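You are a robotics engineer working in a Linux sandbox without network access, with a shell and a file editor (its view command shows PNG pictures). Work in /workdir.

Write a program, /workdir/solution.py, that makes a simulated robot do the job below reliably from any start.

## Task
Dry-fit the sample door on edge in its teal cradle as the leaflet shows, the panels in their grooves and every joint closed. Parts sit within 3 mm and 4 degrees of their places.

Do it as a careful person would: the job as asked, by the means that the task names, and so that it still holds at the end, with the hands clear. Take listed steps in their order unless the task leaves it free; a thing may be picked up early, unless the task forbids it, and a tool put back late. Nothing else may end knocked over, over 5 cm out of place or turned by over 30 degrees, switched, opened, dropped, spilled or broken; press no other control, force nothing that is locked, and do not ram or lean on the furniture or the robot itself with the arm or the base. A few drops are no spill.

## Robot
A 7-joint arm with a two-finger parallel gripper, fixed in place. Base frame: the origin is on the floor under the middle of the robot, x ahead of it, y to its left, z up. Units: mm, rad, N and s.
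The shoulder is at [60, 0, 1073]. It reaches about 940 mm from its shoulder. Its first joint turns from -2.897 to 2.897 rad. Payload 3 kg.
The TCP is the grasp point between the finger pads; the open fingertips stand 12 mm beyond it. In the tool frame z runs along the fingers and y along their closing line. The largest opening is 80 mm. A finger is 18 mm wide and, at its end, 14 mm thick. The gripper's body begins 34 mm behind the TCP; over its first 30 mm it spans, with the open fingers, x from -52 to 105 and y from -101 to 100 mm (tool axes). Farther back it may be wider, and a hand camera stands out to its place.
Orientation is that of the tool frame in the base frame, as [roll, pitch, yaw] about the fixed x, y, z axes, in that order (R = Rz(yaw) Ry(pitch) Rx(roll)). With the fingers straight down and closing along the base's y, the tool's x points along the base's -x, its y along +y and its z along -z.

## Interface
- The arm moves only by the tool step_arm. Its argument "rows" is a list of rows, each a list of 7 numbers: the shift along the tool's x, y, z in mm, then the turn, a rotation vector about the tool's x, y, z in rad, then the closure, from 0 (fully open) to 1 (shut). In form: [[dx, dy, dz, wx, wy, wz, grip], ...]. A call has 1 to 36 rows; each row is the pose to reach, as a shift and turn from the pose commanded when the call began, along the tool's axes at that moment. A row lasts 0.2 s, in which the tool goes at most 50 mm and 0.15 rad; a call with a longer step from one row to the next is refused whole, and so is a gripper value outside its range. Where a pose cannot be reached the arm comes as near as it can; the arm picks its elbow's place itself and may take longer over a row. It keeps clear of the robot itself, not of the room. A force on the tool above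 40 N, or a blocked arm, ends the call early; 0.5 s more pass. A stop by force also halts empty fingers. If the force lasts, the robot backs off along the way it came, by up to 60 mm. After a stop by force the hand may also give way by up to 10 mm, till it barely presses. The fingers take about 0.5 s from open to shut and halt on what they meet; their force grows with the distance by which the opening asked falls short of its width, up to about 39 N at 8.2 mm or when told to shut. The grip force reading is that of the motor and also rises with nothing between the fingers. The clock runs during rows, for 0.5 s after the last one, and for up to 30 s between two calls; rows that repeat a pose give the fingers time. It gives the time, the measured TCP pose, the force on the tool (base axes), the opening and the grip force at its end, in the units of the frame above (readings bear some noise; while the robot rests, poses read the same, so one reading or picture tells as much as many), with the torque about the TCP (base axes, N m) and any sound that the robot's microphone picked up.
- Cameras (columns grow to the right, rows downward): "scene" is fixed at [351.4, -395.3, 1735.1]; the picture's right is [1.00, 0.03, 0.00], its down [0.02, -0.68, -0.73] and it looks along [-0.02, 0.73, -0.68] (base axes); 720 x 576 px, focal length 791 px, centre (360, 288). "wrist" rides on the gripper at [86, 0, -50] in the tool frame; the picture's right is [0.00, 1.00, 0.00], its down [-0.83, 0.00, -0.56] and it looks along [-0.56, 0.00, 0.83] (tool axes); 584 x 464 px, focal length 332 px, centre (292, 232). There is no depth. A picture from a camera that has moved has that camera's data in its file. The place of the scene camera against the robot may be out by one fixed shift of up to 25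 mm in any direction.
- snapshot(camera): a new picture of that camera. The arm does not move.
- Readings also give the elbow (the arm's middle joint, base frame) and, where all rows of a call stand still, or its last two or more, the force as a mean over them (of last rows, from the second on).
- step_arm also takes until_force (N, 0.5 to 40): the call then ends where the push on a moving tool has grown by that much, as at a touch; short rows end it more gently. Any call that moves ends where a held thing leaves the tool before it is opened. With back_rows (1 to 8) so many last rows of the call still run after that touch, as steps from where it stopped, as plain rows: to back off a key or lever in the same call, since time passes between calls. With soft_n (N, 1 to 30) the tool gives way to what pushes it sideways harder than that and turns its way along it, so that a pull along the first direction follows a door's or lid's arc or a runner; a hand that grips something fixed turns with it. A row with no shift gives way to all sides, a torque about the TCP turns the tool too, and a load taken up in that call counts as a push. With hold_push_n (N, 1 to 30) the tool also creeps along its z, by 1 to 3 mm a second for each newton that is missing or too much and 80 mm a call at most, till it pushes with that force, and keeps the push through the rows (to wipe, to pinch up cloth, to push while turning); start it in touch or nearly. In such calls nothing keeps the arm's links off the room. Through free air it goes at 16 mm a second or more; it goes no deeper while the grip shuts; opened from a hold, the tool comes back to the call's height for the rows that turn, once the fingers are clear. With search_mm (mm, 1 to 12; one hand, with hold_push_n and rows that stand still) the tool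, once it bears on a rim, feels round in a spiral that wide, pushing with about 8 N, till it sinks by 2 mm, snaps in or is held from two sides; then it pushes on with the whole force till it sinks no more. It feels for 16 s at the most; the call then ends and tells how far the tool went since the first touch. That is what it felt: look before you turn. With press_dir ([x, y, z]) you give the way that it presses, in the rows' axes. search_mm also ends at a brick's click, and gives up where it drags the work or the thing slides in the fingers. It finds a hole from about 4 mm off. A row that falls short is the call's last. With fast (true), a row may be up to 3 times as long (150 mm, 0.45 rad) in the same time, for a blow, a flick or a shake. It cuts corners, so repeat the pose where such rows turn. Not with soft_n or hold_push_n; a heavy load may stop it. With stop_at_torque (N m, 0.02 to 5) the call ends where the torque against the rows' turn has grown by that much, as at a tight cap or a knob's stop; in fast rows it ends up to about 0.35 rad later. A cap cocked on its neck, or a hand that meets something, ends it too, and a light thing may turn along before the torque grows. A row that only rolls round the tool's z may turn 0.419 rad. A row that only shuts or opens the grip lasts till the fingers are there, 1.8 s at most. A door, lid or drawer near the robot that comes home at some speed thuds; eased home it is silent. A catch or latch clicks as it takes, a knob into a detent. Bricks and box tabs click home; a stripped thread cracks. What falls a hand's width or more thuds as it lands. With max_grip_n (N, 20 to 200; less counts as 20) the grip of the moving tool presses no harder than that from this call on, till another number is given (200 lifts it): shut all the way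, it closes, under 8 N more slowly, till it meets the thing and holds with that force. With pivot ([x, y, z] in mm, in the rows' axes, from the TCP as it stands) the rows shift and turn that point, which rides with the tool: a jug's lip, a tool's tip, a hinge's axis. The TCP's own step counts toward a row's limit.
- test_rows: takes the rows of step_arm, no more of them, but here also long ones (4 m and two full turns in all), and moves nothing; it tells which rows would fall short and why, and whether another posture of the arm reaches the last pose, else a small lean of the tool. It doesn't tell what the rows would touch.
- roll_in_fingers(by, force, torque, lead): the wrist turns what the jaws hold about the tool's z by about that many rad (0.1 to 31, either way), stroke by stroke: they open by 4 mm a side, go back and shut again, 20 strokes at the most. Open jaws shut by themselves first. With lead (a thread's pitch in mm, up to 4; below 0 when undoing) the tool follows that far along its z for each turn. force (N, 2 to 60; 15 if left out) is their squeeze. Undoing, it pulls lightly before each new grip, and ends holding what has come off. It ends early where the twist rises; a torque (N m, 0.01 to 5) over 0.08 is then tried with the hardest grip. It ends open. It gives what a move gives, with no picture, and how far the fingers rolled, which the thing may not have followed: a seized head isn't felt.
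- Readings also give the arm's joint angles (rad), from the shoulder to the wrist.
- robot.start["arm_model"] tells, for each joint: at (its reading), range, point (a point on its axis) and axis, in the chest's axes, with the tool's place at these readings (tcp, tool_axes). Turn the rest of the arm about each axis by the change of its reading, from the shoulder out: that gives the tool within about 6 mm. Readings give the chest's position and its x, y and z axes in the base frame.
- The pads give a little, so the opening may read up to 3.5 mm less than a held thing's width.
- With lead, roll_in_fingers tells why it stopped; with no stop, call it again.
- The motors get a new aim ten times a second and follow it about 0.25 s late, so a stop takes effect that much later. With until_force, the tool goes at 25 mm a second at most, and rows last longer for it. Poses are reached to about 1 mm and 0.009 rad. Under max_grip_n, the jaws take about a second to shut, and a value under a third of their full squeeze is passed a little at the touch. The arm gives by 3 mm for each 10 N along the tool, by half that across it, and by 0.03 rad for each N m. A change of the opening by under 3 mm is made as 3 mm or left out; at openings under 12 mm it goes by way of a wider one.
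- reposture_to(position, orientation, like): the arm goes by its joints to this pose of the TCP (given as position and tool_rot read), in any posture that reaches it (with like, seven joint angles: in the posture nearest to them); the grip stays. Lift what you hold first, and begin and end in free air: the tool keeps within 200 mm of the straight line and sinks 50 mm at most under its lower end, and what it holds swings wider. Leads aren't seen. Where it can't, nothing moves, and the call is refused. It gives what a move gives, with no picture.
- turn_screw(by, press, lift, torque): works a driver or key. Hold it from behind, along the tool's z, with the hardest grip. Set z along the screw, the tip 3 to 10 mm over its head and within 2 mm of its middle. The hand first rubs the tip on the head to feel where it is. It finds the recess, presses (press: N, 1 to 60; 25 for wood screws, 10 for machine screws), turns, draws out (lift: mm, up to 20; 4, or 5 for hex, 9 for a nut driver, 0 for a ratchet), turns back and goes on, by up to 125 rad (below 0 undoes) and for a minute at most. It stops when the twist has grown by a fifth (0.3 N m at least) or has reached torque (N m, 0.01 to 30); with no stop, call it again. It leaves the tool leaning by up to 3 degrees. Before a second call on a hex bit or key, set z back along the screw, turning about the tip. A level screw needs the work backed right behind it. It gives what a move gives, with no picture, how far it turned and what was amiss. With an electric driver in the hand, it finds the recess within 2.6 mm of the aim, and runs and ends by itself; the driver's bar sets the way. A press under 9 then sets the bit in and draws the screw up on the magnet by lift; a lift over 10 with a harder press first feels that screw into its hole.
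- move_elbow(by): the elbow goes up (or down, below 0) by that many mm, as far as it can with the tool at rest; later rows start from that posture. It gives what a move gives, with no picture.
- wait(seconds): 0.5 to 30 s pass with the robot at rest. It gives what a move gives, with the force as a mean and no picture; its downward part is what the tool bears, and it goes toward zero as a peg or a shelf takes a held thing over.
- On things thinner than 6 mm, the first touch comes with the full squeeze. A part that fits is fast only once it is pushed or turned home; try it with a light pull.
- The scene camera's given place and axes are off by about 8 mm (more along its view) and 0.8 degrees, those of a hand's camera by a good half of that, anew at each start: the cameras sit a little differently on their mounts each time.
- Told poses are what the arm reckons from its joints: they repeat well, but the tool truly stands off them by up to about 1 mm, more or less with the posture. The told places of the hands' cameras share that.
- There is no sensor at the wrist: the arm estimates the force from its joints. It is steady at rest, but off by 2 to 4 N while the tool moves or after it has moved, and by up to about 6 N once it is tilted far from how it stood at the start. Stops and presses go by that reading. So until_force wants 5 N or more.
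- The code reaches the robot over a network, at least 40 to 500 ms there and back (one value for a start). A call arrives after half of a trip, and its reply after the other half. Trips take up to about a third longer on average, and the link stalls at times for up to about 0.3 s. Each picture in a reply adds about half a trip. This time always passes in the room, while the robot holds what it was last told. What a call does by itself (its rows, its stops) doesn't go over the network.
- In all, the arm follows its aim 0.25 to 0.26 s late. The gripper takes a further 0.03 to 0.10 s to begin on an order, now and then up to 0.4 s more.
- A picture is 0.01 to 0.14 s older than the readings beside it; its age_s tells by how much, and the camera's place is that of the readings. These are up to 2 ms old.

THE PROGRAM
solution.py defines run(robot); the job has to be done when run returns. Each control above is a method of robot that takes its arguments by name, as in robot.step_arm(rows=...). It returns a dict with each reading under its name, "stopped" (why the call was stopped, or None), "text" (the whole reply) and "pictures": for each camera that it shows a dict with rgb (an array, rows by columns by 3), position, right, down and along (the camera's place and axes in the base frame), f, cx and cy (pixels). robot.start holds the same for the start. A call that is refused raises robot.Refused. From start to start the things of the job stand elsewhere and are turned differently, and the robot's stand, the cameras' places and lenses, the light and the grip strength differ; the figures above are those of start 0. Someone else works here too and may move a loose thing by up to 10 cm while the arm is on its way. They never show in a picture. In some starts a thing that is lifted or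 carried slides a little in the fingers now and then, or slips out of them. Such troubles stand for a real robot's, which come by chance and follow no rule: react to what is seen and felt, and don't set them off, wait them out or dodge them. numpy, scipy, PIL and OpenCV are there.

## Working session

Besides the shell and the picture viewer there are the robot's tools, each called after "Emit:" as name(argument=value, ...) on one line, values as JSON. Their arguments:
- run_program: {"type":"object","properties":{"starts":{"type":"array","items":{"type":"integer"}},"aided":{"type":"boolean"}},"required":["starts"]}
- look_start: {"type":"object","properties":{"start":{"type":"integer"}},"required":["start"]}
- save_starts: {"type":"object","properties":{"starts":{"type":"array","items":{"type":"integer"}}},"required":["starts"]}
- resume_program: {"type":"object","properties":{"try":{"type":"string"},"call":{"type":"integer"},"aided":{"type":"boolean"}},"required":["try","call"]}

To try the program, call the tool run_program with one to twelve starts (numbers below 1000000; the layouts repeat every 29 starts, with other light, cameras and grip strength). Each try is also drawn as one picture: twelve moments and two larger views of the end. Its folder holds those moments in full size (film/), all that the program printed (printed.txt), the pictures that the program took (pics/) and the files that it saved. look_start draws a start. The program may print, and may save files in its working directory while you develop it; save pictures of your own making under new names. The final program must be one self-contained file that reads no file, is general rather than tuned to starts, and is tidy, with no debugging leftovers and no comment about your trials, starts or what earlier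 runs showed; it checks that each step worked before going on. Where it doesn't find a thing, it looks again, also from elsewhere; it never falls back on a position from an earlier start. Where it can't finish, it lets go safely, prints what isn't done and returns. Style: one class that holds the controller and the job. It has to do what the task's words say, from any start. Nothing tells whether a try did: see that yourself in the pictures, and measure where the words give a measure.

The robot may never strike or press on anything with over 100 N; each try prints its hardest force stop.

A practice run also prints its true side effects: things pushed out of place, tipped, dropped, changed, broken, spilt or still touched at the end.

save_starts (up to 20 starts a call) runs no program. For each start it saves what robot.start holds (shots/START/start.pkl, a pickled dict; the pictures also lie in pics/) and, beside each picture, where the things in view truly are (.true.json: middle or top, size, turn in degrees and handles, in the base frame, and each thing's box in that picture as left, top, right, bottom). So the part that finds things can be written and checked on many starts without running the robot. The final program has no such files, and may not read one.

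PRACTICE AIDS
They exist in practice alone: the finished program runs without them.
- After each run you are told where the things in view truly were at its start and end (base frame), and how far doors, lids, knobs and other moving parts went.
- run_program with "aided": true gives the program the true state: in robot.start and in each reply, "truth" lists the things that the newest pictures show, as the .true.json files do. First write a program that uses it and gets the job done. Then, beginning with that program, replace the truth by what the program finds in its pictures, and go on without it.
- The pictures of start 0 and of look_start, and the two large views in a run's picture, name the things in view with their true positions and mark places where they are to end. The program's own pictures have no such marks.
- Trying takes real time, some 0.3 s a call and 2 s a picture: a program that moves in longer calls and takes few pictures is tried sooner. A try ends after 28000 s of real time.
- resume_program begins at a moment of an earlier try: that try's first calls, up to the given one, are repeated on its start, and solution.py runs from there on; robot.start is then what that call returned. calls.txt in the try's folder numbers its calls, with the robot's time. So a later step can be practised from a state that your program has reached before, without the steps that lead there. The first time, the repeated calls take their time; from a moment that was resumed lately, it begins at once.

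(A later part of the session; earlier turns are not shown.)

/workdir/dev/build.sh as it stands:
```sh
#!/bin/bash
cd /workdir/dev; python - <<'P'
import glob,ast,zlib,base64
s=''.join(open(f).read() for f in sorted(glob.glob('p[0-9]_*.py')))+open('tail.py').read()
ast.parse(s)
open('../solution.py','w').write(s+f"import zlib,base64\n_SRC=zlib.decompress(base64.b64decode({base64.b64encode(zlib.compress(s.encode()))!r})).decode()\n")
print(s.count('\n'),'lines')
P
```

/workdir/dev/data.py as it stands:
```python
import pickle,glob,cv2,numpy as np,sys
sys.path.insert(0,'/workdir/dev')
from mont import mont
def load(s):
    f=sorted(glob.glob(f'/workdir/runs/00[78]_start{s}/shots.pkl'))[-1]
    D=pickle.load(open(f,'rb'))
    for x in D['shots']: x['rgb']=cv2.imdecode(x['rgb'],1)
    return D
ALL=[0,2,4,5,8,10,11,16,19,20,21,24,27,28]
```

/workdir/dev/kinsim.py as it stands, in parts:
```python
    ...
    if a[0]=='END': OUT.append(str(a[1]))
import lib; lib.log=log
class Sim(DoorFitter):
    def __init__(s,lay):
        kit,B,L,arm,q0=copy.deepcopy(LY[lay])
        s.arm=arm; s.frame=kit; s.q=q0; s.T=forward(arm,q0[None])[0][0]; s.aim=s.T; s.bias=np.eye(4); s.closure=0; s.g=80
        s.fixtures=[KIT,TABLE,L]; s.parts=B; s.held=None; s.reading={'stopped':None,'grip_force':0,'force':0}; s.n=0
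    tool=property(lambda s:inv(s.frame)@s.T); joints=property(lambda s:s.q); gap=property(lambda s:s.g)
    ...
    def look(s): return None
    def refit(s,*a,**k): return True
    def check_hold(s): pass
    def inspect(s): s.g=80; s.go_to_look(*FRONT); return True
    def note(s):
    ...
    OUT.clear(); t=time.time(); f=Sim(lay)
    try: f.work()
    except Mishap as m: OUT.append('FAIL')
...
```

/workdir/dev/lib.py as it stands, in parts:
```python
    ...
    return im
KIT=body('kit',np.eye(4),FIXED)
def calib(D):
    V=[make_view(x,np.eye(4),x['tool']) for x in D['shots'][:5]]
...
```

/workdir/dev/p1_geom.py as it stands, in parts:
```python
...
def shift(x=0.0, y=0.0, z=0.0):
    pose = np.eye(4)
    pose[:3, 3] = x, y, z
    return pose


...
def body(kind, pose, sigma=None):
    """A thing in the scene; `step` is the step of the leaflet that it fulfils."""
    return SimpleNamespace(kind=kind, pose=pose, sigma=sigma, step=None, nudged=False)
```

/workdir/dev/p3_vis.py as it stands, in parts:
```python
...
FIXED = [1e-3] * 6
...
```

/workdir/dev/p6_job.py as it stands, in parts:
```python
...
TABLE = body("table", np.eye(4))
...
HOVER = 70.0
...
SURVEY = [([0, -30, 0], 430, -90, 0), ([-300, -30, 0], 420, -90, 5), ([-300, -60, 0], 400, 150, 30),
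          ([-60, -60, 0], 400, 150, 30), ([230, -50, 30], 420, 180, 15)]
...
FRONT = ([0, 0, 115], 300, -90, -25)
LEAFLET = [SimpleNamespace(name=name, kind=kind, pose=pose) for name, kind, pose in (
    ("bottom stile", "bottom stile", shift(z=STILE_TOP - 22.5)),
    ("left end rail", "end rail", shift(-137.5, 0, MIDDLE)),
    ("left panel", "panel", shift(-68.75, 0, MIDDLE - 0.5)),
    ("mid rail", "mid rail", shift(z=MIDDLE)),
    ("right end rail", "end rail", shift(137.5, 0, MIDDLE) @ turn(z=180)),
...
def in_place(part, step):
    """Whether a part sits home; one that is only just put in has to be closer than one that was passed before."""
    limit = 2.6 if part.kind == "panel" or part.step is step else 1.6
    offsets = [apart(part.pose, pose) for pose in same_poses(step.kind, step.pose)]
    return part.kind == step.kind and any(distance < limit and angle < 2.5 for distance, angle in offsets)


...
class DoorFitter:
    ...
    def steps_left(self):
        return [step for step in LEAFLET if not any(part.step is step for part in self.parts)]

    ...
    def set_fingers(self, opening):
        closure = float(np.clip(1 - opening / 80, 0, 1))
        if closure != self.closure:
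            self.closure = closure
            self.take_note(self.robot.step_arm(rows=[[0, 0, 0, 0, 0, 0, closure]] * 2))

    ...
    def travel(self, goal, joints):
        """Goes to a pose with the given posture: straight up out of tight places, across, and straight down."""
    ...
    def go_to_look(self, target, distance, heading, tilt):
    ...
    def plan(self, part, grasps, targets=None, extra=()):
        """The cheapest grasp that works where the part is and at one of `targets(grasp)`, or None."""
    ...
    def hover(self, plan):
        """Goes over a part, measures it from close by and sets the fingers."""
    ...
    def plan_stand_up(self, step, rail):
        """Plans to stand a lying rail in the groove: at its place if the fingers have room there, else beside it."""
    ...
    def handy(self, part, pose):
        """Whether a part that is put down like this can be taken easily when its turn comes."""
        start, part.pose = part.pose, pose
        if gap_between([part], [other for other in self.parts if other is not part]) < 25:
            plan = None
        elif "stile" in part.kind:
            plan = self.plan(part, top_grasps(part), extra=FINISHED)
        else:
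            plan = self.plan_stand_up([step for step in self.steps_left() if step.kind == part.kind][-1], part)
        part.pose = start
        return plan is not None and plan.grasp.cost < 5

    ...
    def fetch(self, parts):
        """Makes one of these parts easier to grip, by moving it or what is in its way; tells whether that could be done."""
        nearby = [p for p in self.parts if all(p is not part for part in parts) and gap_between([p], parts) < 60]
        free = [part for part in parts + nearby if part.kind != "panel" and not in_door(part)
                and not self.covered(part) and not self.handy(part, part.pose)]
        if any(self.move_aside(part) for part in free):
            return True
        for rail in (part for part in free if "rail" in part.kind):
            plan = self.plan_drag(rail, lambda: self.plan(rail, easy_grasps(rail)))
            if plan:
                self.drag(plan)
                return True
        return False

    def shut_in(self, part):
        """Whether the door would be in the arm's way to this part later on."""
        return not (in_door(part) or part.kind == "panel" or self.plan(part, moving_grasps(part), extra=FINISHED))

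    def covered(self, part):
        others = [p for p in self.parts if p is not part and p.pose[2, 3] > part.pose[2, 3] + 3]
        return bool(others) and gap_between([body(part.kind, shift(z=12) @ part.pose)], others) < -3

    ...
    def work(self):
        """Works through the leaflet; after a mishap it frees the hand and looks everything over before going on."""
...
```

```bash
cd /workdir/dev && python - <<'E'
s=open('p6_job.py').read()
def sub(a,b):
    global s
    assert s.count(a)==1,(s.count(a),a); s=s.replace(a,b)
sub('''            plan = self.plan_stand_up([step for step in self.steps_left() if step.kind == part.kind][-1], part)''',
'''            plan = self.plan_stand_up(next(s for s in self.steps_left() + LEAFLET if s.kind == part.kind), part)''')
sub('''                and not self.covered(part) and not self.handy(part, part.pose)]''','''                and not self.covered(part) and (self.shut_in(part) or not self.handy(part, part.pose))]''')
open('p6_job.py','w').write(s)
s=open('kinsim.py').read()
sub('''    def refit(s,*a,**k): return True
    def check_hold(s): pass
    def inspect(s): s.g=80; s.go_to_look(*FRONT); return True''','''    def hover(s,plan):
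        s.set_fingers(80); s.travel(shift(z=HOVER)@plan.part.pose@plan.grasp.pose,plan.above); s.set_fingers(plan.grasp.opening)
    def check_hold(s): return True
    def inspect(s):
        s.g=80; s.go_to_look(*FRONT)
        for p in s.parts: p.step=next((t for t in LEAFLET if in_place(p,t)),None)
        return True''')
sub("s.fixtures=[KIT,TABLE,L]; s.parts=B;","s.fixtures=[KIT,TABLE,L]; s.parts=B; s.go_to=None;")
sub("import lib; lib.log=log","import lib; lib.log=log; lib.print=lambda *a,**k:0")
sub("    try: f.work()","    f.go_to_look(*SURVEY[-1])\n    try: f.work()")
open('kinsim.py','w').write(s)
s=open('lib.py').read()
s=s.replace("KIT=body('kit',np.eye(4),FIXED)\n","")
open('lib.py','w').write(s)
E
python t7.py && (python kinsim.py $(seq 0 2 28) > k1.txt 2>&1 & python kinsim.py $(seq 1 2 27) > k2.txt 2>&1; wait; sort -n k1.txt k2.txt)
```

```text
0 15 41 bot0.0 top0.0 end0.8 pan0.0 mid0.0 mid0.0 end2.7 pan0.0 top0.0 
1 20 46 bot0.0 top0.0 end3.3 pan0.0 mid0.8 mid0.0 end2.3 end0.8 pan0.0 top0.0 
2 14 50 bot0.0 top0.0 end0.5 pan0.0 mid2.3 mid0.8 mid0.0 end1.8 pan0.0 top0.0 
3 18 56 bot0.0 top0.0 end3.8 end0.0 pan0.0 mid2.2 mid0.0 end1.5 end1.3 pan0.0 top0.0 
4 20 49 bot0.8 top0.0 end6.7 end0.0 pan0.0 mid0.0 mid0.0 end1.3 end0.8 pan0.0 top0.0 
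5 21 56 bot0.0 top0.0 end1.8 pan0.0 mid3.3 mid0.8 mid0.0 end2.3 end0.8 pan0.0 top0.0 
6 36 47 bot0.0 top0.0 drag:end[18. 18.  0.]30 end4.0 end0.0 pan0.0 mid0.8 mid0.0 end1.3 pan0.0 top0.0 
7 42 49 bot0.8 top3.9 drag:end[90.  0.  0.]30 SHORT SHORT end1.5 end0.8 pan0.0 mid3.3 mid0.0 end0.8 pan0.0 top0.0 
8 20 61 bot0.0 top2.1 end0.5 end3.8 end0.0 pan0.0 mid0.8 mid0.0 end1.5 end0.8 pan0.0 top0.0 
9 25 47 bot0.0 top0.0 end0.5 end3.7 pan0.0 mid0.5 mid0.0 end0.8 pan0.0 top0.0 
10 19 48 bot0.0 top0.0 end3.5 end0.0 pan0.0 mid1.5 mid0.8 mid0.0 end4.7 pan0.0 top0.0 
11 9 46 bot0.4 top0.0 end0.8 pan0.0 mid1.3 mid0.0 end2.8 pan0.0 top0.0 
12 21 48 bot0.0 top0.0 mid1.5 end3.0 end0.0 pan0.0 mid0.8 mid0.0 end3.7 pan0.0 top0.0 
13 21 49 bot0.0 top0.0 end0.8 pan0.0 mid3.8 mid0.0 end3.7 end0.8 pan0.0 top0.0 
14 10 46 bot0.0 top0.0 end0.8 pan0.0 mid0.8 mid0.0 end4.8 end0.0 pan0.0 top0.0 
15 28 49 bot0.0 top0.0 drag:mid[25.  0.  0.]0 end3.2 pan0.0 mid1.3 mid0.8 mid0.0 end0.8 pan0.0 top0.0 
16 18 50 bot0.0 top2.1 end2.3 pan0.0 mid3.2 mid0.8 mid0.0 end2.8 pan0.0 top0.0 
17 19 48 bot0.0 top0.4 end3.0 end0.0 pan0.0 mid0.0 mid0.0 end7.7 end0.0 pan0.0 top0.0 
18 16 54 bot0.0 top0.4 end0.8 pan0.0 mid1.3 mid0.0 end2.3 end0.8 pan0.0 top0.0 
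19 25 44 bot0.0 top0.0 end0.0 pan0.0 mid0.8 mid0.0 end5.3 end0.8 pan0.0 top0.0 
20 30 47 bot3.5 top0.8 end9.3 end3.8 end0.0 pan0.0 mid4.7 mid0.0 end0.8 pan0.0 top0.0 
21 13 45 bot0.0 top0.0 end2.8 pan0.0 mid0.8 mid0.0 end0.8 pan0.0 top0.0 
22 11 43 bot0.0 top0.0 end2.8 pan0.0 mid0.8 mid0.0 end0.8 pan0.0 top0.0 
23 13 48 bot0.0 top0.0 end4.3 end0.0 pan0.0 mid1.0 mid0.0 end1.8 pan0.0 top0.0 
24 51 50 bot0.0 top0.0 mid0.0 end3.3 pan0.0 mid0.8 mid0.0 end4.3 end0.8 pan0.0 top0.0 
25 16 54 bot0.0 top0.0 end6.2 end0.0 pan0.0 mid0.8 mid0.0 end2.5 end0.8 pan0.0 top0.0 
26 91 51 bot0.0 top1.2 drag:end[-18. -18.   0.]30 end5.3 drag:end[-50.   0.   0.]0 SHORT end0.0 pan0.0 mid0.0 mid0.0 end6.8 end0.0 pan0.0 top0.0 
27 17 49 bot0.0 top2.1 end2.8 pan0.0 mid0.8 mid0.0 end3.2 end0.8 pan0.0 top0.0 
28 11 47 bot0.0 top2.1 end0.5 pan0.0 mid0.8 mid0.0 end1.5 end0.8 pan0.0 top0.0 
```

```bash
cd /workdir/dev && ./build.sh
```

```text
1460 lines
```

Emit:
run_program(starts=[1,7,24,26,3,9,12,13,14,15,17,18], aided=true)

```text
start 1: the program ran to its end; ended at 581 s after 297 calls; force stops 0; side effects: none; picture: runs/016_start1/film.png
truly, at the start (base frame, mm): door stile middle [363.0, 453.0, 754.0], turned -41.0 degrees; door stile middle [516.0, 643.0, 754.0], turned -45.0 degrees; end rail middle [169.0, 671.0, 741.0], turned 48.0 degrees; mid rail middle [229.0, 613.0, 741.0], turned -54.0 degrees; end rail middle [228.0, 782.0, 741.0], turned 44.0 degrees; door panel middle [615.0, 304.0, 796.0], turned -45.0 degrees; door panel middle [693.0, 382.0, 796.0], turned -45.0 degrees; door cradle middle [438.0, 566.0, 777.0], turned -45.0 degrees; sample door kit board middle [438.0, 566.0, 743.0], turned -45.0 degrees
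truly, at the end (base frame, mm): door stile middle [439.0, 566.0, 764.0], turned -45.0 degrees; door stile middle [486.0, 328.0, 754.0], turned -45.0 degrees; end rail middle [341.0, 663.0, 842.0], turned -45.0 degrees; end rail middle [228.0, 782.0, 741.0], turned 44.0 degrees; door panel middle [389.0, 616.0, 841.0], turned -45.0 degrees; door panel middle [694.0, 380.0, 796.0], turned -45.0 degrees; door cradle middle [438.0, 566.0, 777.0], turned -45.0 degrees; sample door kit board middle [438.0, 566.0, 743.0], turned -45.0 degrees
Mishap: the panel slipped out of the fingers.
Mishap: the bottom stile can't be gripped.
Mishap: the arm can't get there: it found no way there; nothing moved.
Mishap: the arm can't get there: it found no way there; nothing moved.
Mishap: the arm can't get there: it found no way there; nothing moved.
Mishap: the arm can't get there: it found no way there; nothing moved.
Mishap: the arm can't get there: it found no way there; nothing moved.
Mishap: the arm can't get there: it found no way there; nothing moved.
Mishap: the arm can't get there: it found no way there; nothing moved.
Not done: mid rail, right end rail, right panel, top stile.
calls 297 real 890 | 297 END mid rail, right end rail, right panel, top stile 9

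start 7: the program ran to its end; ended at 668 s after 385 calls; force stops 0; side effects: none; picture: runs/016_start7/film.png
truly, at the start (base frame, mm): door stile middle [505.0, 240.0, 754.0], turned -90.0 degrees; door stile middle [720.0, 240.0, 754.0], turned -90.0 degrees; end rail middle [728.0, 530.0, 741.0], turned 177.0 degrees; mid rail middle [486.0, 503.0, 741.0], turned -176.0 degrees; end rail middle [429.0, 264.0, 736.0], turned -141.0 degrees; door panel middle [550.0, -70.0, 796.0], turned -90.0 degrees; door panel middle [660.0, -70.0, 796.0], turned -90.0 degrees; door cradle middle [610.0, 240.0, 777.0], turned -90.0 degrees; sample door kit board middle [610.0, 240.0, 743.0], turned -90.0 degrees
truly, at the end (base frame, mm): door stile middle [610.0, 241.0, 764.0], turned -90.0 degrees; door stile middle [610.0, 242.0, 919.0], turned -90.0 degrees; end rail middle [610.0, 378.0, 842.0], turned -90.0 degrees; mid rail middle [610.0, 241.0, 842.0], turned 90.0 degrees; end rail middle [610.0, 102.0, 842.0], turned 90.0 degrees; door panel middle [610.0, 172.0, 841.0], turned -90.0 degrees; door panel middle [610.0, 310.0, 841.0], turned -90.0 degrees; door cradle middle [610.0, 240.0, 777.0], turned -90.0 degrees; sample door kit board middle [610.0, 240.0, 743.0], turned -90.0 degrees
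Mishap: the bottom stile can't be gripped.
Mishap: the bottom stile can't be gripped.
The door is dry-fitted.
calls 385 real 1242 | 385 END  2

start 24: the program ran to its end; ended at 781 s after 304 calls; force stops 0; side effects: none; picture: runs/016_start24/film.png
truly, at the start (base frame, mm): door stile middle [547.0, -320.0, 754.0], turned 45.0 degrees; door stile middle [714.0, -446.0, 754.0], turned -135.0 degrees; end rail middle [910.0, -43.0, 741.0], turned -134.0 degrees; mid rail middle [840.0, -100.0, 753.0], turned 174.0 degrees; end rail middle [812.0, -6.0, 741.0], turned 161.0 degrees; door panel middle [375.0, -545.0, 796.0], turned -135.0 degrees; door panel middle [452.0, -622.0, 796.0], turned -135.0 degrees
truly, at the end (base frame, mm): door stile middle [637.0, -368.0, 764.0], turned 45.0 degrees; door stile middle [399.0, -414.0, 754.0], turned -135.0 degrees; end rail middle [910.0, -43.0, 741.0], turned -134.0 degrees; mid rail middle [837.0, -100.0, 753.0], turned 173.0 degrees; end rail middle [612.0, -225.0, 741.0], turned -135.0 degrees; door panel middle [375.0, -545.0, 796.0], turned -135.0 degrees; door panel middle [452.0, -622.0, 796.0], turned -135.0 degrees; door cradle middle [636.0, -368.0, 777.0], turned -135.0 degrees; sample door kit board middle [636.0, -368.0, 743.0], turned -135.0 degrees
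Mishap: the mid rail was not gripped as planned.
Mishap: the mid rail was not gripped as planned.
Mishap: the mid rail was not gripped as planned.
Mishap: the mid rail was not gripped as planned.
Mishap: the mid rail was not gripped as planned.
Mishap: the mid rail was not gripped as planned.
Mishap: the mid rail was not gripped as planned.
Mishap: the mid rail was not gripped as planned.
Mishap: the mid rail was not gripped as planned.
Not done: left end rail, left panel, mid rail, right end rail, right panel, top stile.
calls 304 real 1250 | 304 END left end rail, left panel, mid rail, right end rail, right panel, top stile 9

start 26: the program ran to its end; ended at 1216 s after 488 calls; force stops 0; side effects: none; picture: runs/016_start26/film.png
truly, at the start (base frame, mm): door stile middle [560.0, 104.0, 754.0], turned 104.0 degrees; door stile middle [820.0, 40.0, 754.0], turned -90.0 degrees; end rail middle [623.0, 198.0, 741.0], turned 171.0 degrees; mid rail middle [553.0, 380.0, 741.0], turned 111.0 degrees; end rail middle [860.0, 303.0, 741.0], turned 118.0 degrees; door panel middle [650.0, -270.0, 796.0], turned -90.0 degrees; door panel middle [760.0, -270.0, 796.0], turned -90.0 degrees
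truly, at the end (base frame, mm): door stile middle [710.0, 39.0, 764.0], turned 90.0 degrees; door stile middle [575.0, -158.0, 754.0], turned -90.0 degrees; end rail middle [710.0, 178.0, 842.0], turned -90.0 degrees; mid rail middle [711.0, 39.0, 842.0], turned 91.0 degrees; end rail middle [672.0, 17.0, 764.0], turned 180.0 degrees; door panel middle [650.0, -270.0, 796.0], turned -90.0 degrees; door panel middle [710.0, 109.0, 841.0], turned -90.0 degrees
Mishap: the arm was stopped: None.
Mishap: the mid rail slipped out of the fingers.
Mishap: the end rail slipped out of the fingers.
Mishap: no end rail is to be seen.
Mishap: no end rail is to be seen.
Mishap: no end rail is to be seen.
Mishap: no end rail is to be seen.
Mishap: no end rail is to be seen.
Mishap: no end rail is to be seen.
Not done: right end rail, right panel, top stile.
calls 488 real 1759 | 488 END right end rail, right panel, top stile 9

start 3: the program ran to its end; ended at 2047 s after 1208 calls; force stops 0; side effects: none; picture: runs/016_start3/film.png
truly, at the start (base frame, mm): door stile middle [358.0, -380.0, 754.0], turned 45.0 degrees; door stile middle [537.0, -481.0, 754.0], turned -135.0 degrees; end rail middle [677.0, -322.0, 743.0], turned 80.0 degrees; mid rail middle [501.0, -101.0, 735.0], turned -6.0 degrees; end rail middle [778.0, -279.0, 741.0], turned -173.0 degrees; door panel middle [198.0, -580.0, 796.0], turned -135.0 degrees; door panel middle [276.0, -658.0, 796.0], turned -135.0 degrees
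truly, at the end (base frame, mm): door stile middle [460.0, -404.0, 764.0], turned 45.0 degrees; door stile middle [460.0, -404.0, 919.0], turned -135.0 degrees; end rail middle [363.0, -501.0, 842.0], turned 45.0 degrees; mid rail middle [461.0, -403.0, 842.0], turned 45.0 degrees; end rail middle [558.0, -306.0, 842.0], turned -135.0 degrees; door panel middle [412.0, -452.0, 841.0], turned -135.0 degrees; door panel middle [509.0, -354.0, 841.0], turned -135.0 degrees; door cradle middle [460.0, -403.0, 777.0], turned -135.0 degrees; sample door kit board middle [460.0, -403.0, 743.0], turned -135.0 degrees
Mishap: the place is out of reach.
Mishap: the place is out of reach.
Mishap: the place is out of reach.
Mishap: the place is out of reach.
Mishap: the place is out of reach.
Mishap: the place is out of reach.
Mishap: the place is out of reach.
Mishap: the place is out of reach.
Not done: bottom stile, left end rail, mid rail, right end rail.
calls 1208 real 2995 | 1208 END bottom stile, left end rail, mid rail, right end rail 8

start 9: the program ran to its end; ended at 1689 s after 1095 calls; force stops 0; side effects: none; picture: runs/016_start9/film.png
truly, at the start (base frame, mm): door stile middle [555.0, 190.0, 754.0], turned -90.0 degrees; door stile middle [770.0, 190.0, 754.0], turned -90.0 degrees; end rail middle [765.0, 384.0, 743.0], turned -84.0 degrees; mid rail middle [490.0, 529.0, 739.0], turned 24.0 degrees; end rail middle [502.0, 254.0, 741.0], turned 159.0 degrees; door panel middle [600.0, -120.0, 796.0], turned -90.0 degrees; door panel middle [710.0, -120.0, 796.0], turned -90.0 degrees
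truly, at the end (base frame, mm): door stile middle [661.0, 191.0, 764.0], turned -90.0 degrees; door stile middle [755.0, -27.0, 754.0], turned -90.0 degrees; end rail middle [661.0, 53.0, 842.0], turned 90.0 degrees; mid rail middle [661.0, 190.0, 842.0], turned 90.0 degrees; end rail middle [661.0, 328.0, 842.0], turned -90.0 degrees; door panel middle [661.0, 122.0, 841.0], turned -90.0 degrees; door panel middle [661.0, 260.0, 841.0], turned -90.0 degrees; door cradle middle [660.0, 190.0, 777.0], turned -90.0 degrees; sample door kit board middle [660.0, 190.0, 743.0], turned -90.0 degrees
Mishap: the bottom stile would not go in.
Mishap: the end rail is no longer where it was.
Mishap: the bottom stile can't be gripped.
Mishap: the bottom stile can't be gripped.
Mishap: the bottom stile can't be gripped.
Mishap: the bottom stile can't be gripped.
Mishap: the bottom stile can't be gripped.
Mishap: the top stile slipped out of the fingers.
Mishap: the bottom stile can't be gripped.
Not done: top stile.
calls 1095 real 2632 | 1095 END top stile 9

start 12: the program ran to its end; ended at 1716 s after 1108 calls; force stops 0; side effects: none; picture: runs/016_start12/film.png
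truly, at the start (base frame, mm): door stile middle [349.0, 419.0, 754.0], turned -40.0 degrees; door stile middle [481.0, 608.0, 754.0], turned -45.0 degrees; end rail middle [116.0, 662.0, 741.0], turned -140.0 degrees; mid rail middle [36.0, 672.0, 741.0], turned -152.0 degrees; end rail middle [153.0, 556.0, 741.0], turned -59.0 degrees; door panel middle [580.0, 269.0, 796.0], turned -45.0 degrees; door panel middle [658.0, 346.0, 796.0], turned -45.0 degrees; door cradle middle [403.0, 530.0, 777.0], turned -45.0 degrees; sample door kit board middle [403.0, 530.0, 743.0], turned -45.0 degrees; sample door leaflet middle [587.0, 734.0, 853.0], turned -43.0 degrees
truly, at the end (base frame, mm): door stile middle [404.0, 530.0, 764.0], turned -45.0 degrees; door stile middle [403.0, 530.0, 919.0], turned -45.0 degrees; end rail middle [501.0, 433.0, 842.0], turned 135.0 degrees; mid rail middle [403.0, 531.0, 842.0], turned -45.0 degrees; end rail middle [306.0, 628.0, 842.0], turned -45.0 degrees; door panel middle [451.0, 483.0, 841.0], turned -45.0 degrees; door panel middle [354.0, 580.0, 841.0], turned -45.0 degrees; door cradle middle [403.0, 530.0, 777.0], turned -45.0 degrees; sample door kit board middle [403.0, 530.0, 743.0], turned -45.0 degrees
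Mishap: the place is out of reach.
Mishap: the place is out of reach.
Mishap: the bottom stile can't be gripped.
Mishap: the bottom stile can't be gripped.
Mishap: the bottom stile can't be gripped.
Mishap: the bottom stile can't be gripped.
Not done: left end rail, right end rail.
calls 1108 real 2643 | 1108 END left end rail, right end rail 6

start 13: the program ran to its end; ended at 1958 s after 1140 calls; force stops 0; side effects: none; picture: runs/016_start13/film.png
truly, at the start (base frame, mm): door stile middle [546.0, 114.0, 754.0], turned 103.0 degrees; door stile middle [770.0, 90.0, 754.0], turned -90.0 degrees; end rail middle [775.0, 295.0, 741.0], turned 121.0 degrees; mid rail middle [671.0, 436.0, 741.0], turned -45.0 degrees; end rail middle [531.0, 356.0, 741.0], turned -179.0 degrees; door panel middle [600.0, -220.0, 796.0], turned -90.0 degrees; door panel middle [710.0, -220.0, 796.0], turned -90.0 degrees; door cradle middle [660.0, 90.0, 777.0], turned -90.0 degrees; sample door kit board middle [660.0, 90.0, 743.0], turned -90.0 degrees
truly, at the end (base frame, mm): door stile middle [661.0, 91.0, 764.0], turned 90.0 degrees; door stile middle [661.0, 89.0, 919.0], turned -90.0 degrees; end rail middle [661.0, -48.0, 842.0], turned 90.0 degrees; mid rail middle [660.0, 91.0, 842.0], turned 90.0 degrees; end rail middle [661.0, 228.0, 842.0], turned -90.0 degrees; door panel middle [661.0, 23.0, 841.0], turned -90.0 degrees; door panel middle [660.0, 160.0, 841.0], turned -90.0 degrees; door cradle middle [660.0, 90.0, 777.0], turned -90.0 degrees; sample door kit board middle [660.0, 90.0, 743.0], turned -90.0 degrees
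Mishap: the end rail slipped out of the fingers.
Mishap: the panel has shifted in the fingers.
Mishap: the end rail was not gripped as planned.
Mishap: the panel was not gripped as planned.
Mishap: the bottom stile can't be gripped.
Mishap: the panel slipped out of the fingers.
Mishap: the bottom stile can't be gripped.
Not done: left end rail, top stile.
calls 1140 real 2862 | 1140 END left end rail, top stile 7

start 14: the program ran to its end; ended at 818 s after 544 calls; force stops 0; side effects: none; picture: runs/016_start14/film.png
truly, at the start (base frame, mm): door stile middle [435.0, 350.0, 754.0], turned -45.0 degrees; door stile middle [587.0, 502.0, 754.0], turned -45.0 degrees; end rail middle [114.0, 669.0, 739.0], turned 161.0 degrees; mid rail middle [295.0, 419.0, 741.0], turned 60.0 degrees; end rail middle [339.0, 770.0, 741.0], turned -166.0 degrees; door panel middle [686.0, 163.0, 796.0], turned -45.0 degrees; door panel middle [764.0, 240.0, 796.0], turned -45.0 degrees; door cradle middle [509.0, 424.0, 777.0], turned -45.0 degrees; sample door kit board middle [509.0, 424.0, 743.0], turned -45.0 degrees
truly, at the end (base frame, mm): door stile middle [510.0, 424.0, 764.0], turned -45.0 degrees; door stile middle [512.0, 423.0, 919.0], turned -45.0 degrees; end rail middle [412.0, 522.0, 842.0], turned -45.0 degrees; mid rail middle [510.0, 425.0, 842.0], turned -45.0 degrees; end rail middle [607.0, 327.0, 842.0], turned 135.0 degrees; door panel middle [558.0, 377.0, 841.0], turned -45.0 degrees; door panel middle [460.0, 474.0, 841.0], turned -45.0 degrees; door cradle middle [509.0, 424.0, 777.0], turned -45.0 degrees; sample door kit board middle [509.0, 424.0, 743.0], turned -45.0 degrees
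Mishap: the arm can't get there: it found no way there; nothing moved.
Mishap: the bottom stile can't be gripped.
Mishap: the place is out of reach.
Mishap: the place is out of reach.
Mishap: the place is out of reach.
Mishap: the place is out of reach.
Mishap: the place is out of reach.
Mishap: the place is out of reach.
Mishap: the place is out of reach.
Not done: left end rail, top stile.
calls 544 real 1403 | 544 END left end rail, top stile 9

start 15: the program ran to its end; ended at 761 s after 352 calls; force stops 0; side effects: none; picture: runs/016_start15/film.png
truly, at the start (base frame, mm): door stile middle [518.0, 183.0, 754.0], turned 83.0 degrees; door stile middle [770.0, 240.0, 754.0], turned -90.0 degrees; end rail middle [477.0, 392.0, 735.0], turned 143.0 degrees; mid rail middle [647.0, 576.0, 741.0], turned 1.0 degrees; end rail middle [511.0, 516.0, 741.0], turned -36.0 degrees; door panel middle [600.0, -70.0, 796.0], turned -90.0 degrees; door panel middle [710.0, -70.0, 796.0], turned -90.0 degrees
truly, at the end (base frame, mm): door stile middle [660.0, 241.0, 764.0], turned 90.0 degrees; door stile middle [526.0, 39.0, 754.0], turned -90.0 degrees; end rail middle [477.0, 392.0, 735.0], turned 143.0 degrees; mid rail middle [647.0, 555.0, 741.0], turned 1.0 degrees; end rail middle [660.0, 378.0, 842.0], turned -90.0 degrees; door panel middle [600.0, -70.0, 796.0], turned -90.0 degrees; door panel middle [710.0, -70.0, 796.0], turned -90.0 degrees; door cradle middle [660.0, 240.0, 777.0], turned -90.0 degrees; sample door kit board middle [660.0, 240.0, 743.0], turned -90.0 degrees
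Mishap: the panel was not gripped as planned.
Mishap: the panel was not gripped as planned.
Mishap: the panel was not gripped as planned.
Mishap: the panel was not gripped as planned.
Mishap: the panel was not gripped as planned.
Mishap: the panel was not gripped as planned.
Mishap: the panel was not gripped as planned.
Mishap: the panel was not gripped as planned.
Mishap: the panel was not gripped as planned.
Not done: left panel, mid rail, right end rail, right panel, top stile.
calls 352 real 1178 | 352 END left panel, mid rail, right end rail, right panel, top stile 9

start 17: the program ran to its end; ended at 1647 s after 1132 calls; force stops 0; side effects: none; picture: runs/016_start17/film.png
truly, at the start (base frame, mm): door stile middle [315.0, 473.0, 754.0], turned 127.0 degrees; door stile middle [552.0, 608.0, 754.0], turned -45.0 degrees; end rail middle [69.0, 730.0, 741.0], turned -79.0 degrees; mid rail middle [147.0, 626.0, 741.0], turned -6.0 degrees; end rail middle [236.0, 782.0, 741.0], turned -171.0 degrees; door panel middle [651.0, 269.0, 796.0], turned -45.0 degrees; door panel middle [728.0, 346.0, 796.0], turned -45.0 degrees; door cradle middle [474.0, 530.0, 777.0], turned -45.0 degrees; sample door kit board middle [474.0, 530.0, 743.0], turned -45.0 degrees
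truly, at the end (base frame, mm): door stile middle [474.0, 531.0, 764.0], turned 135.0 degrees; door stile middle [475.0, 530.0, 919.0], turned -45.0 degrees; end rail middle [377.0, 628.0, 842.0], turned -45.0 degrees; mid rail middle [474.0, 531.0, 842.0], turned -45.0 degrees; end rail middle [572.0, 433.0, 842.0], turned 135.0 degrees; door panel middle [522.0, 483.0, 841.0], turned -45.0 degrees; door panel middle [425.0, 580.0, 841.0], turned -45.0 degrees; door cradle middle [474.0, 530.0, 777.0], turned -45.0 degrees; sample door kit board middle [474.0, 530.0, 743.0], turned -45.0 degrees
Not done: left end rail.
calls 1132 real 2633 | 1132 END left end rail 0

start 18: the program ran to its end; ended at 691 s after 369 calls; force stops 0; side effects: none; picture: runs/016_start18/film.png
truly, at the start (base frame, mm): door stile middle [482.0, -43.0, 754.0], turned 75.0 degrees; door stile middle [720.0, 140.0, 754.0], turned -90.0 degrees; end rail middle [704.0, 353.0, 741.0], turned 152.0 degrees; mid rail middle [662.0, 489.0, 741.0], turned -90.0 degrees; end rail middle [460.0, 475.0, 741.0], turned 149.0 degrees; door panel middle [550.0, -170.0, 796.0], turned -90.0 degrees; door panel middle [660.0, -170.0, 796.0], turned -90.0 degrees
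truly, at the end (base frame, mm): door stile middle [610.0, 141.0, 764.0], turned 90.0 degrees; door stile middle [475.0, -60.0, 754.0], turned -90.0 degrees; end rail middle [721.0, 293.0, 741.0], turned 145.0 degrees; mid rail middle [610.0, 139.0, 842.0], turned 90.0 degrees; end rail middle [610.0, 278.0, 842.0], turned -90.0 degrees; door panel middle [610.0, 211.0, 841.0], turned -90.0 degrees; door panel middle [682.0, 56.0, 754.0], turned -90.0 degrees; door cradle middle [610.0, 140.0, 777.0], turned -90.0 degrees; sample door kit board middle [610.0, 140.0, 743.0], turned -90.0 degrees
Mishap: the bottom stile slipped out of the fingers.
Mishap: the panel was not gripped as planned.
Mishap: the panel was not gripped as planned.
Mishap: the panel was not gripped as planned.
Mishap: the panel slipped out of the fingers.
Mishap: the arm was stopped: None.
Mishap: the end rail is no longer where it was.
Mishap: the arm was stopped: stopped in row 8: the force on the tool changed by as much as was asked; the commanded pose now lies on the row's line, as far along as the tool got.
Mishap: the end rail was not gripped as planned.
Not done: bottom stile, right end rail, right panel, top stile.
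calls 369 real 1116 | 369 END bottom stile, right end rail, right panel, top stile 9
```

```bash
cd /workdir/dev && python slips.py 016 | cut -c1-900; grep -n "inspect end rail\|inspect top\|STEP" ../runs/016_start17/log.txt | sed -n 1,50p | cut -c1-120
```

```text
016_start1 89 DROP panel +57 at[310.  50. 161.] step S ; 116 shift panel g6 [ 1. -1. 15.] tilt0
016_start12 
016_start13 70 DROP end rail +275 at[-118. -107.  292.] repo S ; 398 DROP panel +48 at[310. -60. 154.] step S ; 823 shift stile g19 [ 0.  0. 20.] tilt179; 976 shift stile g19 [-0. -1. 26.] tilt179
016_start14 
016_start15 49 shift stile g19 [-0.  1. 28.] tilt179
016_start17 
016_start18 21 DROP stile +55 at[ 184. -129.   82.] step S ; 203 DROP panel +167 at[ 49.  46. 270.] repo S 
016_start24 
016_start26 189 DROP mid rail +280 at[-74. -60. 293.] repo S ; 318 DROP end rail +216 at[ 27. -69. 232.] repo S 
016_start3 
016_start7 
016_start9 54 shift stile g19 [-0. -1. -4.] tilt14; 739 shift stile g19 [ 1. -1. 25.] tilt179; 892 shift stile g19 [-1. -0. 16.] tilt179; 916 DROP stile +173 at[204.  76. 198.] repo S 
3:11 STEP bottom stile
12:34 STEP left end rail
20:54 STEP left end rail
29:81 inspect end rail 0.74 [-138.1 0.02 110] 0.06 False
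30:81 STEP left end rail
39:104 inspect end rail 0.76 [-137.3 0.22 110] 0.06 True
40:104 STEP left panel
50:127 inspect end rail 0.67 [-136.8 -0.01 110] 0.06 True
51:127 STEP mid rail
62:152 inspect end rail 0.66 [-137.2 0.17 110] 0.06 True
63:152 STEP mid rail
74:176 inspect end rail 0.68 [-136.9 0.02 110] 0.05 True
75:176 STEP right end rail
85:205 inspect end rail 0.72 [138.1 -0.26 109.9] 0.03 False
87:205 inspect end rail 0.69 [-136.8 0.13 110] 0.07 True
88:205 STEP right end rail
98:228 inspect end rail 0.77 [138 -0.36 109.8] 0.04 True
100:228 inspect end rail 0.72 [-136.9 0.03 110] 0.09 True
101:228 STEP right panel
112:252 inspect end rail 0.69 [137.8 -0.2 109.9] 0.05 True
114:252 inspect end rail 0.68 [-137.1 0.14 110] 0.08 True
115:252 STEP top stile
125:276 inspect top stile 0.8 [1.3 -0.05 187.2] 0.1 True
127:276 inspect end rail 0.72 [137.9 -0.1 110] 0.01 True
129:276 inspect end rail 0.86 [-138.3 2.8 109.3] 3 False
130:276 STEP left end rail
141:302 inspect end rail 0.54 [137.9 -0.1 109.9] 0.01 True
143:302 inspect end rail 0.65 [-136.8 -0.02 110] 0.08 True
144:302 STEP top stile
154:327 inspect top stile 0.78 [1.8 -0.04 187.3] 0.1 False
156:327 inspect end rail 0.77 [137.9 -0.06 110] 0.01 True
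158:327 inspect end rail 0.81 [-138.4 2.8 109.2] 3.3 False
159:327 STEP left end rail
170:353 inspect end rail 0.59 [137.5 -0.41 109.9] 0.05 True
172:353 inspect end rail 0.65 [-136.7 0.07 110] 0.07 True
173:353 STEP top stile
183:378 inspect top stile 0.82 [1.1 0.19 187.3] 0.1 True
185:378 inspect end rail 0.79 [139.2 2.7 109.1] 3.2 False
187:378 inspect end rail 0.8 [-138.4 2.7 108.8] 3.2 False
188:378 STEP left end rail
199:402 inspect end rail 0.61 [137.7 -0.38 109.9] 0.04 True
201:402 inspect end rail 0.71 [-136.8 0.02 110.1] 0.09 True
202:402 STEP top stile
212:426 inspect top stile 0.78 [1.6 0.15 187.3] 0.1 False
214:426 inspect end rail 0.59 [137.8 -0.08 110] 0 True
216:426 inspect end rail 0.81 [-138.4 2.8 109.5] 3.3 False
217:426 STEP left end rail
228:452 inspect end rail 0.58 [137.6 -0.27 109.9] 0.03 True
230:452 inspect end rail 0.68 [-136.7 -0.08 110] 0.06 True
231:452 STEP top stile
```

```bash
cd /workdir/runs && for r in 15 13 18 24; do echo == $r; grep -B3 "MISHAP.*\(not gripped\|has shifted\)" 016_start$r/log.txt | grep -v "^--\|gap" | head -12 | cut -c1-130; done; echo; cat 016_start*/log.txt | awk '$2=="hold"{k=$3; i=($3=="panel")?4:5; b=int($i*10); h[k" "b]++} END{for(x in h) print x,h[x]}' | sort | awk '{printf "%s%s:%s ", ($1!=p?"\n"$1" ":""), $2, $3; p=$1}'
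```

```text
== 15
129 hover panel 0.61 [-1.4 -0.55 0.15 -0.27 -0.13 -0.33] [309.6 50.3 63.5]
135 hold panel 0.36 [-0.15 -0.28 -0.12 -0.09 0.54 0.1] [309.5 50.2 63.1]
137 MISHAP the panel was not gripped as planned
154 hover panel 0.63 [-1.5 -0.5 0.26 -0.26 -0 -0.31] [309 50 63.7]
160 hold panel 0.38 [0.11 -0.09 -0.09 -0.23 0.26 0.07] [309 50.3 63.1]
162 MISHAP the panel was not gripped as planned
179 hover panel 0.62 [-1.6 -0.62 0.23 -0.24 -0.05 -0.29] [309 50.3 63.4]
185 hold panel 0.38 [-0.08 -0.1 -0.1 -0.18 0.47 0.06] [309.3 50.3 63]
187 MISHAP the panel was not gripped as planned
204 hover panel 0.62 [-1.5 -0.46 0.29 -0.17 -0.01 -0.28] [308.9 50.2 63.6]
210 hold panel 0.36 [-0.08 -0.48 -0.13 -0.21 0.54 -0.03] [308.8 50.5 63.3]
212 MISHAP the panel was not gripped as planned
== 13
143 hold panel 0.48 [0.29 0.01 -0.07 -0.14 -0.07 -0.01] [309.9 50.5 63.7]
147 hold panel 0.59 [0.3 -0.41 -0.1 -0.11 0.05 -0.1] [-66.9 0.82 279.5]
150 hold panel 0.32 [0.14 0.05 -0.01 0.34 0.08 -0.21] [-69.1 0.2 247.2]
150 MISHAP the panel has shifted in the fingers
272 hover end rail 0.92 [0.33 0.45 0.31 0.37 -0.03 0.85] [-205.3 115.3 10]
278 hold end rail 0.87 [-17.6 -0.1 -20.9 0.62 18.8 -0.13] [-200 106.1 45]
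280 MISHAP the end rail was not gripped as planned
351 hover panel 0.78 [-0.3 0.14 0.11 -0.21 0.02 0.14] [310.1 -60.3 64.5]
357 hold panel 0.36 [-5.1 -0.9 -3.2 -0.22 0.7 0.3] [305.4 -59.8 67.3]
359 MISHAP the panel was not gripped as planned
== 18
117 hover panel 0.64 [-0.78 -0.75 0.09 -0.37 -0.11 -0.17] [310.3 50.2 63.4]
123 hold panel 0.4 [-0.17 0.19 -0.23 -0.08 0.26 -0] [310.2 50.3 63.5]
125 MISHAP the panel was not gripped as planned
143 hover panel 0.63 [-0.83 -0.7 0.06 -0.34 -0.12 -0.13] [310 50 63.5]
149 hold panel 0.39 [0.18 0.05 -0.23 -0.07 0.2 -0.07] [309.8 50.2 63.4]
151 MISHAP the panel was not gripped as planned
169 hover panel 0.63 [-0.79 -0.58 0.04 -0.34 -0.05 -0.18] [310.2 50 63.5]
175 hold panel 0.39 [-0.02 0.25 -0.22 0.04 0.26 0.02] [310.1 50.2 63.5]
177 MISHAP the panel was not gripped as planned
343 hover end rail 0.89 [0.52 0.4 0.74 0.41 0.15 1.6] [-153.1 111 9.7]
349 hold end rail 0.88 [-20.4 -0.32 -20 -0.21 10.9 0.16] [-142.6 103.4 37.2]
351 MISHAP the end rail was not gripped as planned
== 24
81 hover mid rail 0.58 [0.42 0.81 1.2 -0.9 -0.41 -0.27] [-332.9 -44.5 23.3]
87 hold mid rail 0.38 [-0.35 0.56 0.14 -0.06 -0.17 0.15] [-332.9 -44.9 22.3]
89 MISHAP the mid rail was not gripped as planned
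106 hover mid rail 0.58 [-0.13 1 1.1 -0.17 0.15 -1.2] [-333.1 -44.6 23.3]
112 hold mid rail 0.36 [-0.15 0.82 0.17 -0.05 0.37 0.03] [-332.2 -44.9 23.2]
114 MISHAP the mid rail was not gripped as planned
131 hover mid rail 0.57 [-0.08 1.1 1.2 -0.23 0.1 -0.9] [-332.6 -45 23.3]
137 hold mid rail 0.59 [20 0.55 -19.9 -0.09 4.1 -0.87] [-315.5 -33 44.1]
139 MISHAP the mid rail was not gripped as planned
156 hover mid rail 0.58 [-0.11 1.1 1.1 -0.46 0 -0.67] [-332.5 -45 23.3]
162 hold mid rail 0.55 [20 0.61 -19.9 -0.11 4.5 -0.99] [-314.7 -33.1 43.8]
164 MISHAP the mid rail was not gripped as planned


bottom 4:3 5:1 6:1 7:9 8:35 
end 5:1 6:15 7:41 8:48 9:1 
mid 2:2 3:5 5:3 6:8 7:18 8:35 9:3 
panel 3:13 4:15 5:16 6:24 7:4 
top 5:5 6:21 7:65 8:217 9:212 
```

```bash
cd /workdir/runs && for r in 1 14 3 12 26 18; do echo == $r; grep -B4 -m1 "MISHAP.*\(can't get there\|out of reach\|stopped: None\)" 016_start$r/log.txt | cut -c1-150; done; echo; sed -n 1,45p 016_start9/log.txt | cut -c1-140
```

```text
== 1
144 REFUSED reposture_to it found no way there; nothing moved
146 REFUSED reposture_to it found no way there; nothing moved
148 REFUSED reposture_to it found no way there; nothing moved
150 REFUSED reposture_to it found no way there; nothing moved
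150 MISHAP the arm can't get there: it found no way there; nothing moved
== 14
110 REFUSED reposture_to it found no way there; nothing moved
112 REFUSED reposture_to it found no way there; nothing moved
114 REFUSED reposture_to it found no way there; nothing moved
116 REFUSED reposture_to it found no way there; nothing moved
116 MISHAP the arm can't get there: it found no way there; nothing moved
== 3
334 pick top stile 0 41 [1.1 0.13 187.4] [0 0 4.5 180 0 0]
336 hover top stile 0.85 [-0.83 0.47 0.28 -0.04 0.13 0.11] [0.31 0.6 187.7]
340 gap 19 33.2 [-1.5 -0.3 3.2]
342 hold top stile 0.94 [-0.03 -0.27 -0.23 -0.05 0.34 -0.15] [-0.15 0.91 187.9]
343 MISHAP the place is out of reach
== 12
225 pick mid rail 0 41 [56 -0.04 110] [0 0 37 180 0 0]
227 hover mid rail 0.68 [0.6 0.62 0.27 -0.11 -0.11 0.01] [55.4 -0.66 110.2]
231 gap 18.9 41 [-0.1 0.5 0.2]
233 hold mid rail 0.82 [0.18 -0.41 -3 0 -0.15 -0.1] [55.4 -0.57 113]
234 MISHAP the place is out of reach
== 26
54 STEP left end rail
54 drag end rail [-263.1 150.5 9] [-280.8 132.8 9] [25 30] 12 0.37
58 hover end rail 0.83 [0.57 1.3 -0.46 0.07 0.28 0.75] [-263.4 149.8 10.3]
63 dragged -4.5 [2.1 -0.9 8] None
64 MISHAP the arm was stopped: None
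== 18
195 hover panel 0.64 [-1 -0.72 -0 -0.37 -0.06 -0.02] [310 49.8 63.3]
199 gap 6 43.9 [1.5 -0.4 0.2]
201 hold panel 0.42 [-0.05 0.17 -0.2 -0.01 0.32 -0.03] [309.9 50.3 63.6]
203 MISHAP the panel slipped out of the fingers
205 MISHAP the arm was stopped: None

10 kit [0.72 5812] [-1.8 0.3 6.5 0.01 -0.08 0.3] lea[16 180 -11]0.74
10 stock [pan[310 -60 65]0.71 pan[311 51 64]0.68 top[-0 110 22]0.85 bot[0 -105 23]0.80 end[-194 105 11]0.72 end[-64 -158 10]0.65 mid[-339 -1
10 STEP bottom stile
10 pick bottom stile 0 41 [0.14 -105.1 22.7] [0 0 4.5 180 0 0]
12 hover bottom stile 0.86 [-0.32 0.03 0.28 -0.04 -0 0.07] [-0.18 -105.1 23]
16 gap 18.9 35.9 [-0.4 0.6 -0.3]
18 hold bottom stile 0.86 [-0.02 -0.6 -0.29 -0.15 0.28 -0.14] [-0.48 -104.3 23.7]
24 hold bottom stile 0.87 [-0 -0.35 0.02 -0.05 0.01 -0.13] [0.26 -0.32 153.1]
27 hold bottom stile 0.87 [-0.01 -0.39 -0.21 -0.07 0.16 -0.15] [-0.26 -0.23 119.9]
29 lower [-0.77 0.06 0.92] [-1.4 0.5 2.8] True
34 inspect bottom stile 0.8 [-12.1 0.26 32.5] 0.04 False
34 STEP bottom stile
34 pick bottom stile 0 41 [-12.1 0.26 32.5] [0 0 4.5 180 0 0]
36 hover bottom stile 0.84 [0 0.01 0.33 -0.04 -0.01 0.05] [-12.1 0.27 32.9]
40 gap 18.9 36.4 [-2.1 2.1 -0.9]
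42 hold bottom stile 0.88 [-0.04 -0.64 -0.45 -0.14 0.51 -0.09] [-12.5 0.41 33.5]
46 hold bottom stile 0.83 [-0.04 -0.46 -0.48 -0.08 0.53 -0.13] [0.04 -0.47 152.7]
49 hold bottom stile 0.85 [-0.04 -0.44 -0.45 -0.09 0.47 -0.14] [-0.3 -0.22 120.3]
51 lower [-0.67 0.16 37] [-0.6 0.6 -0.8] True
55 hold bottom stile 0.63 [-0.04 1.7 -0.29 0.54 9 -1.3] [0.17 -1.7 120.1]
57 lower [0.18 0.86 49.8] [-1.5 -0.1 -1] True
61 hold bottom stile 0.52 [0.59 -0.61 11.6 0.28 16.3 0.22] [-2 2.6 108.3]
63 lower [-0.83 0.95 53.3] [0.5 1.5 -3.5] True
67 hold bottom stile 0.46 [-0 0.03 -0.08 0.09 8.9 0.04] [3.3 0.12 131.7]
69 lower [1.3 0.64 48.6] [0 0.2 -3.5] True
73 hold bottom stile 0.48 [-0.01 -0.31 12.3 -0.32 16.2 -0.05] [-0.13 1.2 108.4]
75 lower [2.2 1.7 53.3] [-0.4 -0.3 -1.3] True
79 hold bottom stile 0.71 [0.1 0.52 0.33 -0.69 14.9 -0.39] [4 -1.9 131.5]
81 lower [-1 -0.37 68.9] [-0.4 0 -4.9] True
85 hold bottom stile 0.72 [-0.02 -0.12 -0.18 -0.19 14.7 -0.03] [-0.02 0.22 120.6]
87 lower [-0.03 0.3 61.7] [-0.8 1.7 -2.5] True
88 MISHAP the bottom stile would not go in
92 hold bottom stile 0.45 [0.03 1.1 3.1 0.18 8.9 -0.93] [-13.2 -0.72 149.7]
95 hold bottom stile 0.79 [0.03 0.57 0.14 -0.62 15 -0.26] [-11.6 0.99 124.1]
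97 lower [-0.49 -1 -1.2] [-1.7 0 -1.6] True
102 inspect bottom stile 0.84 [-0.56 0.31 32.6] 0.03 True
112 stock [bot[-1 0 33]0.80 pan[311 -60 64]0.69 pan[311 51 64]0.71 top[0 110 21]0.85 end[-64 -158 9]0.67 end[-194 105 11]0.73 mid[-339 -171 
112 STEP left end rail
112 pick top stile 0 41 [0.06 110.4 21.1] [0 0 4.5 180 0 0]
114 hover top stile 0.79 [-0.43 0.18 0.22 -0.02 0.04 0.12] [-0.37 110.6 21.3]
118 gap 18.9 36.3 [-1 0.6 0.4]
120 hold top stile 0.85 [-0.01 -0.29 -0.59 -0.07 0.15 -0.09] [-0.57 110.4 23.3]
126 hold top stile 0.77 [0.02 0.1 0.18 0.02 -0.24 -0.05] [200.5 -135.3 61.9]
129 hold top stile 0.79 [-0 -0.05 -0.12 -0.01 0.06 -0.15] [200.1 -134.7 30.5]
131 lower [-0.14 0.57 -1.2] [-0.1 0.1 -0.7] True
```

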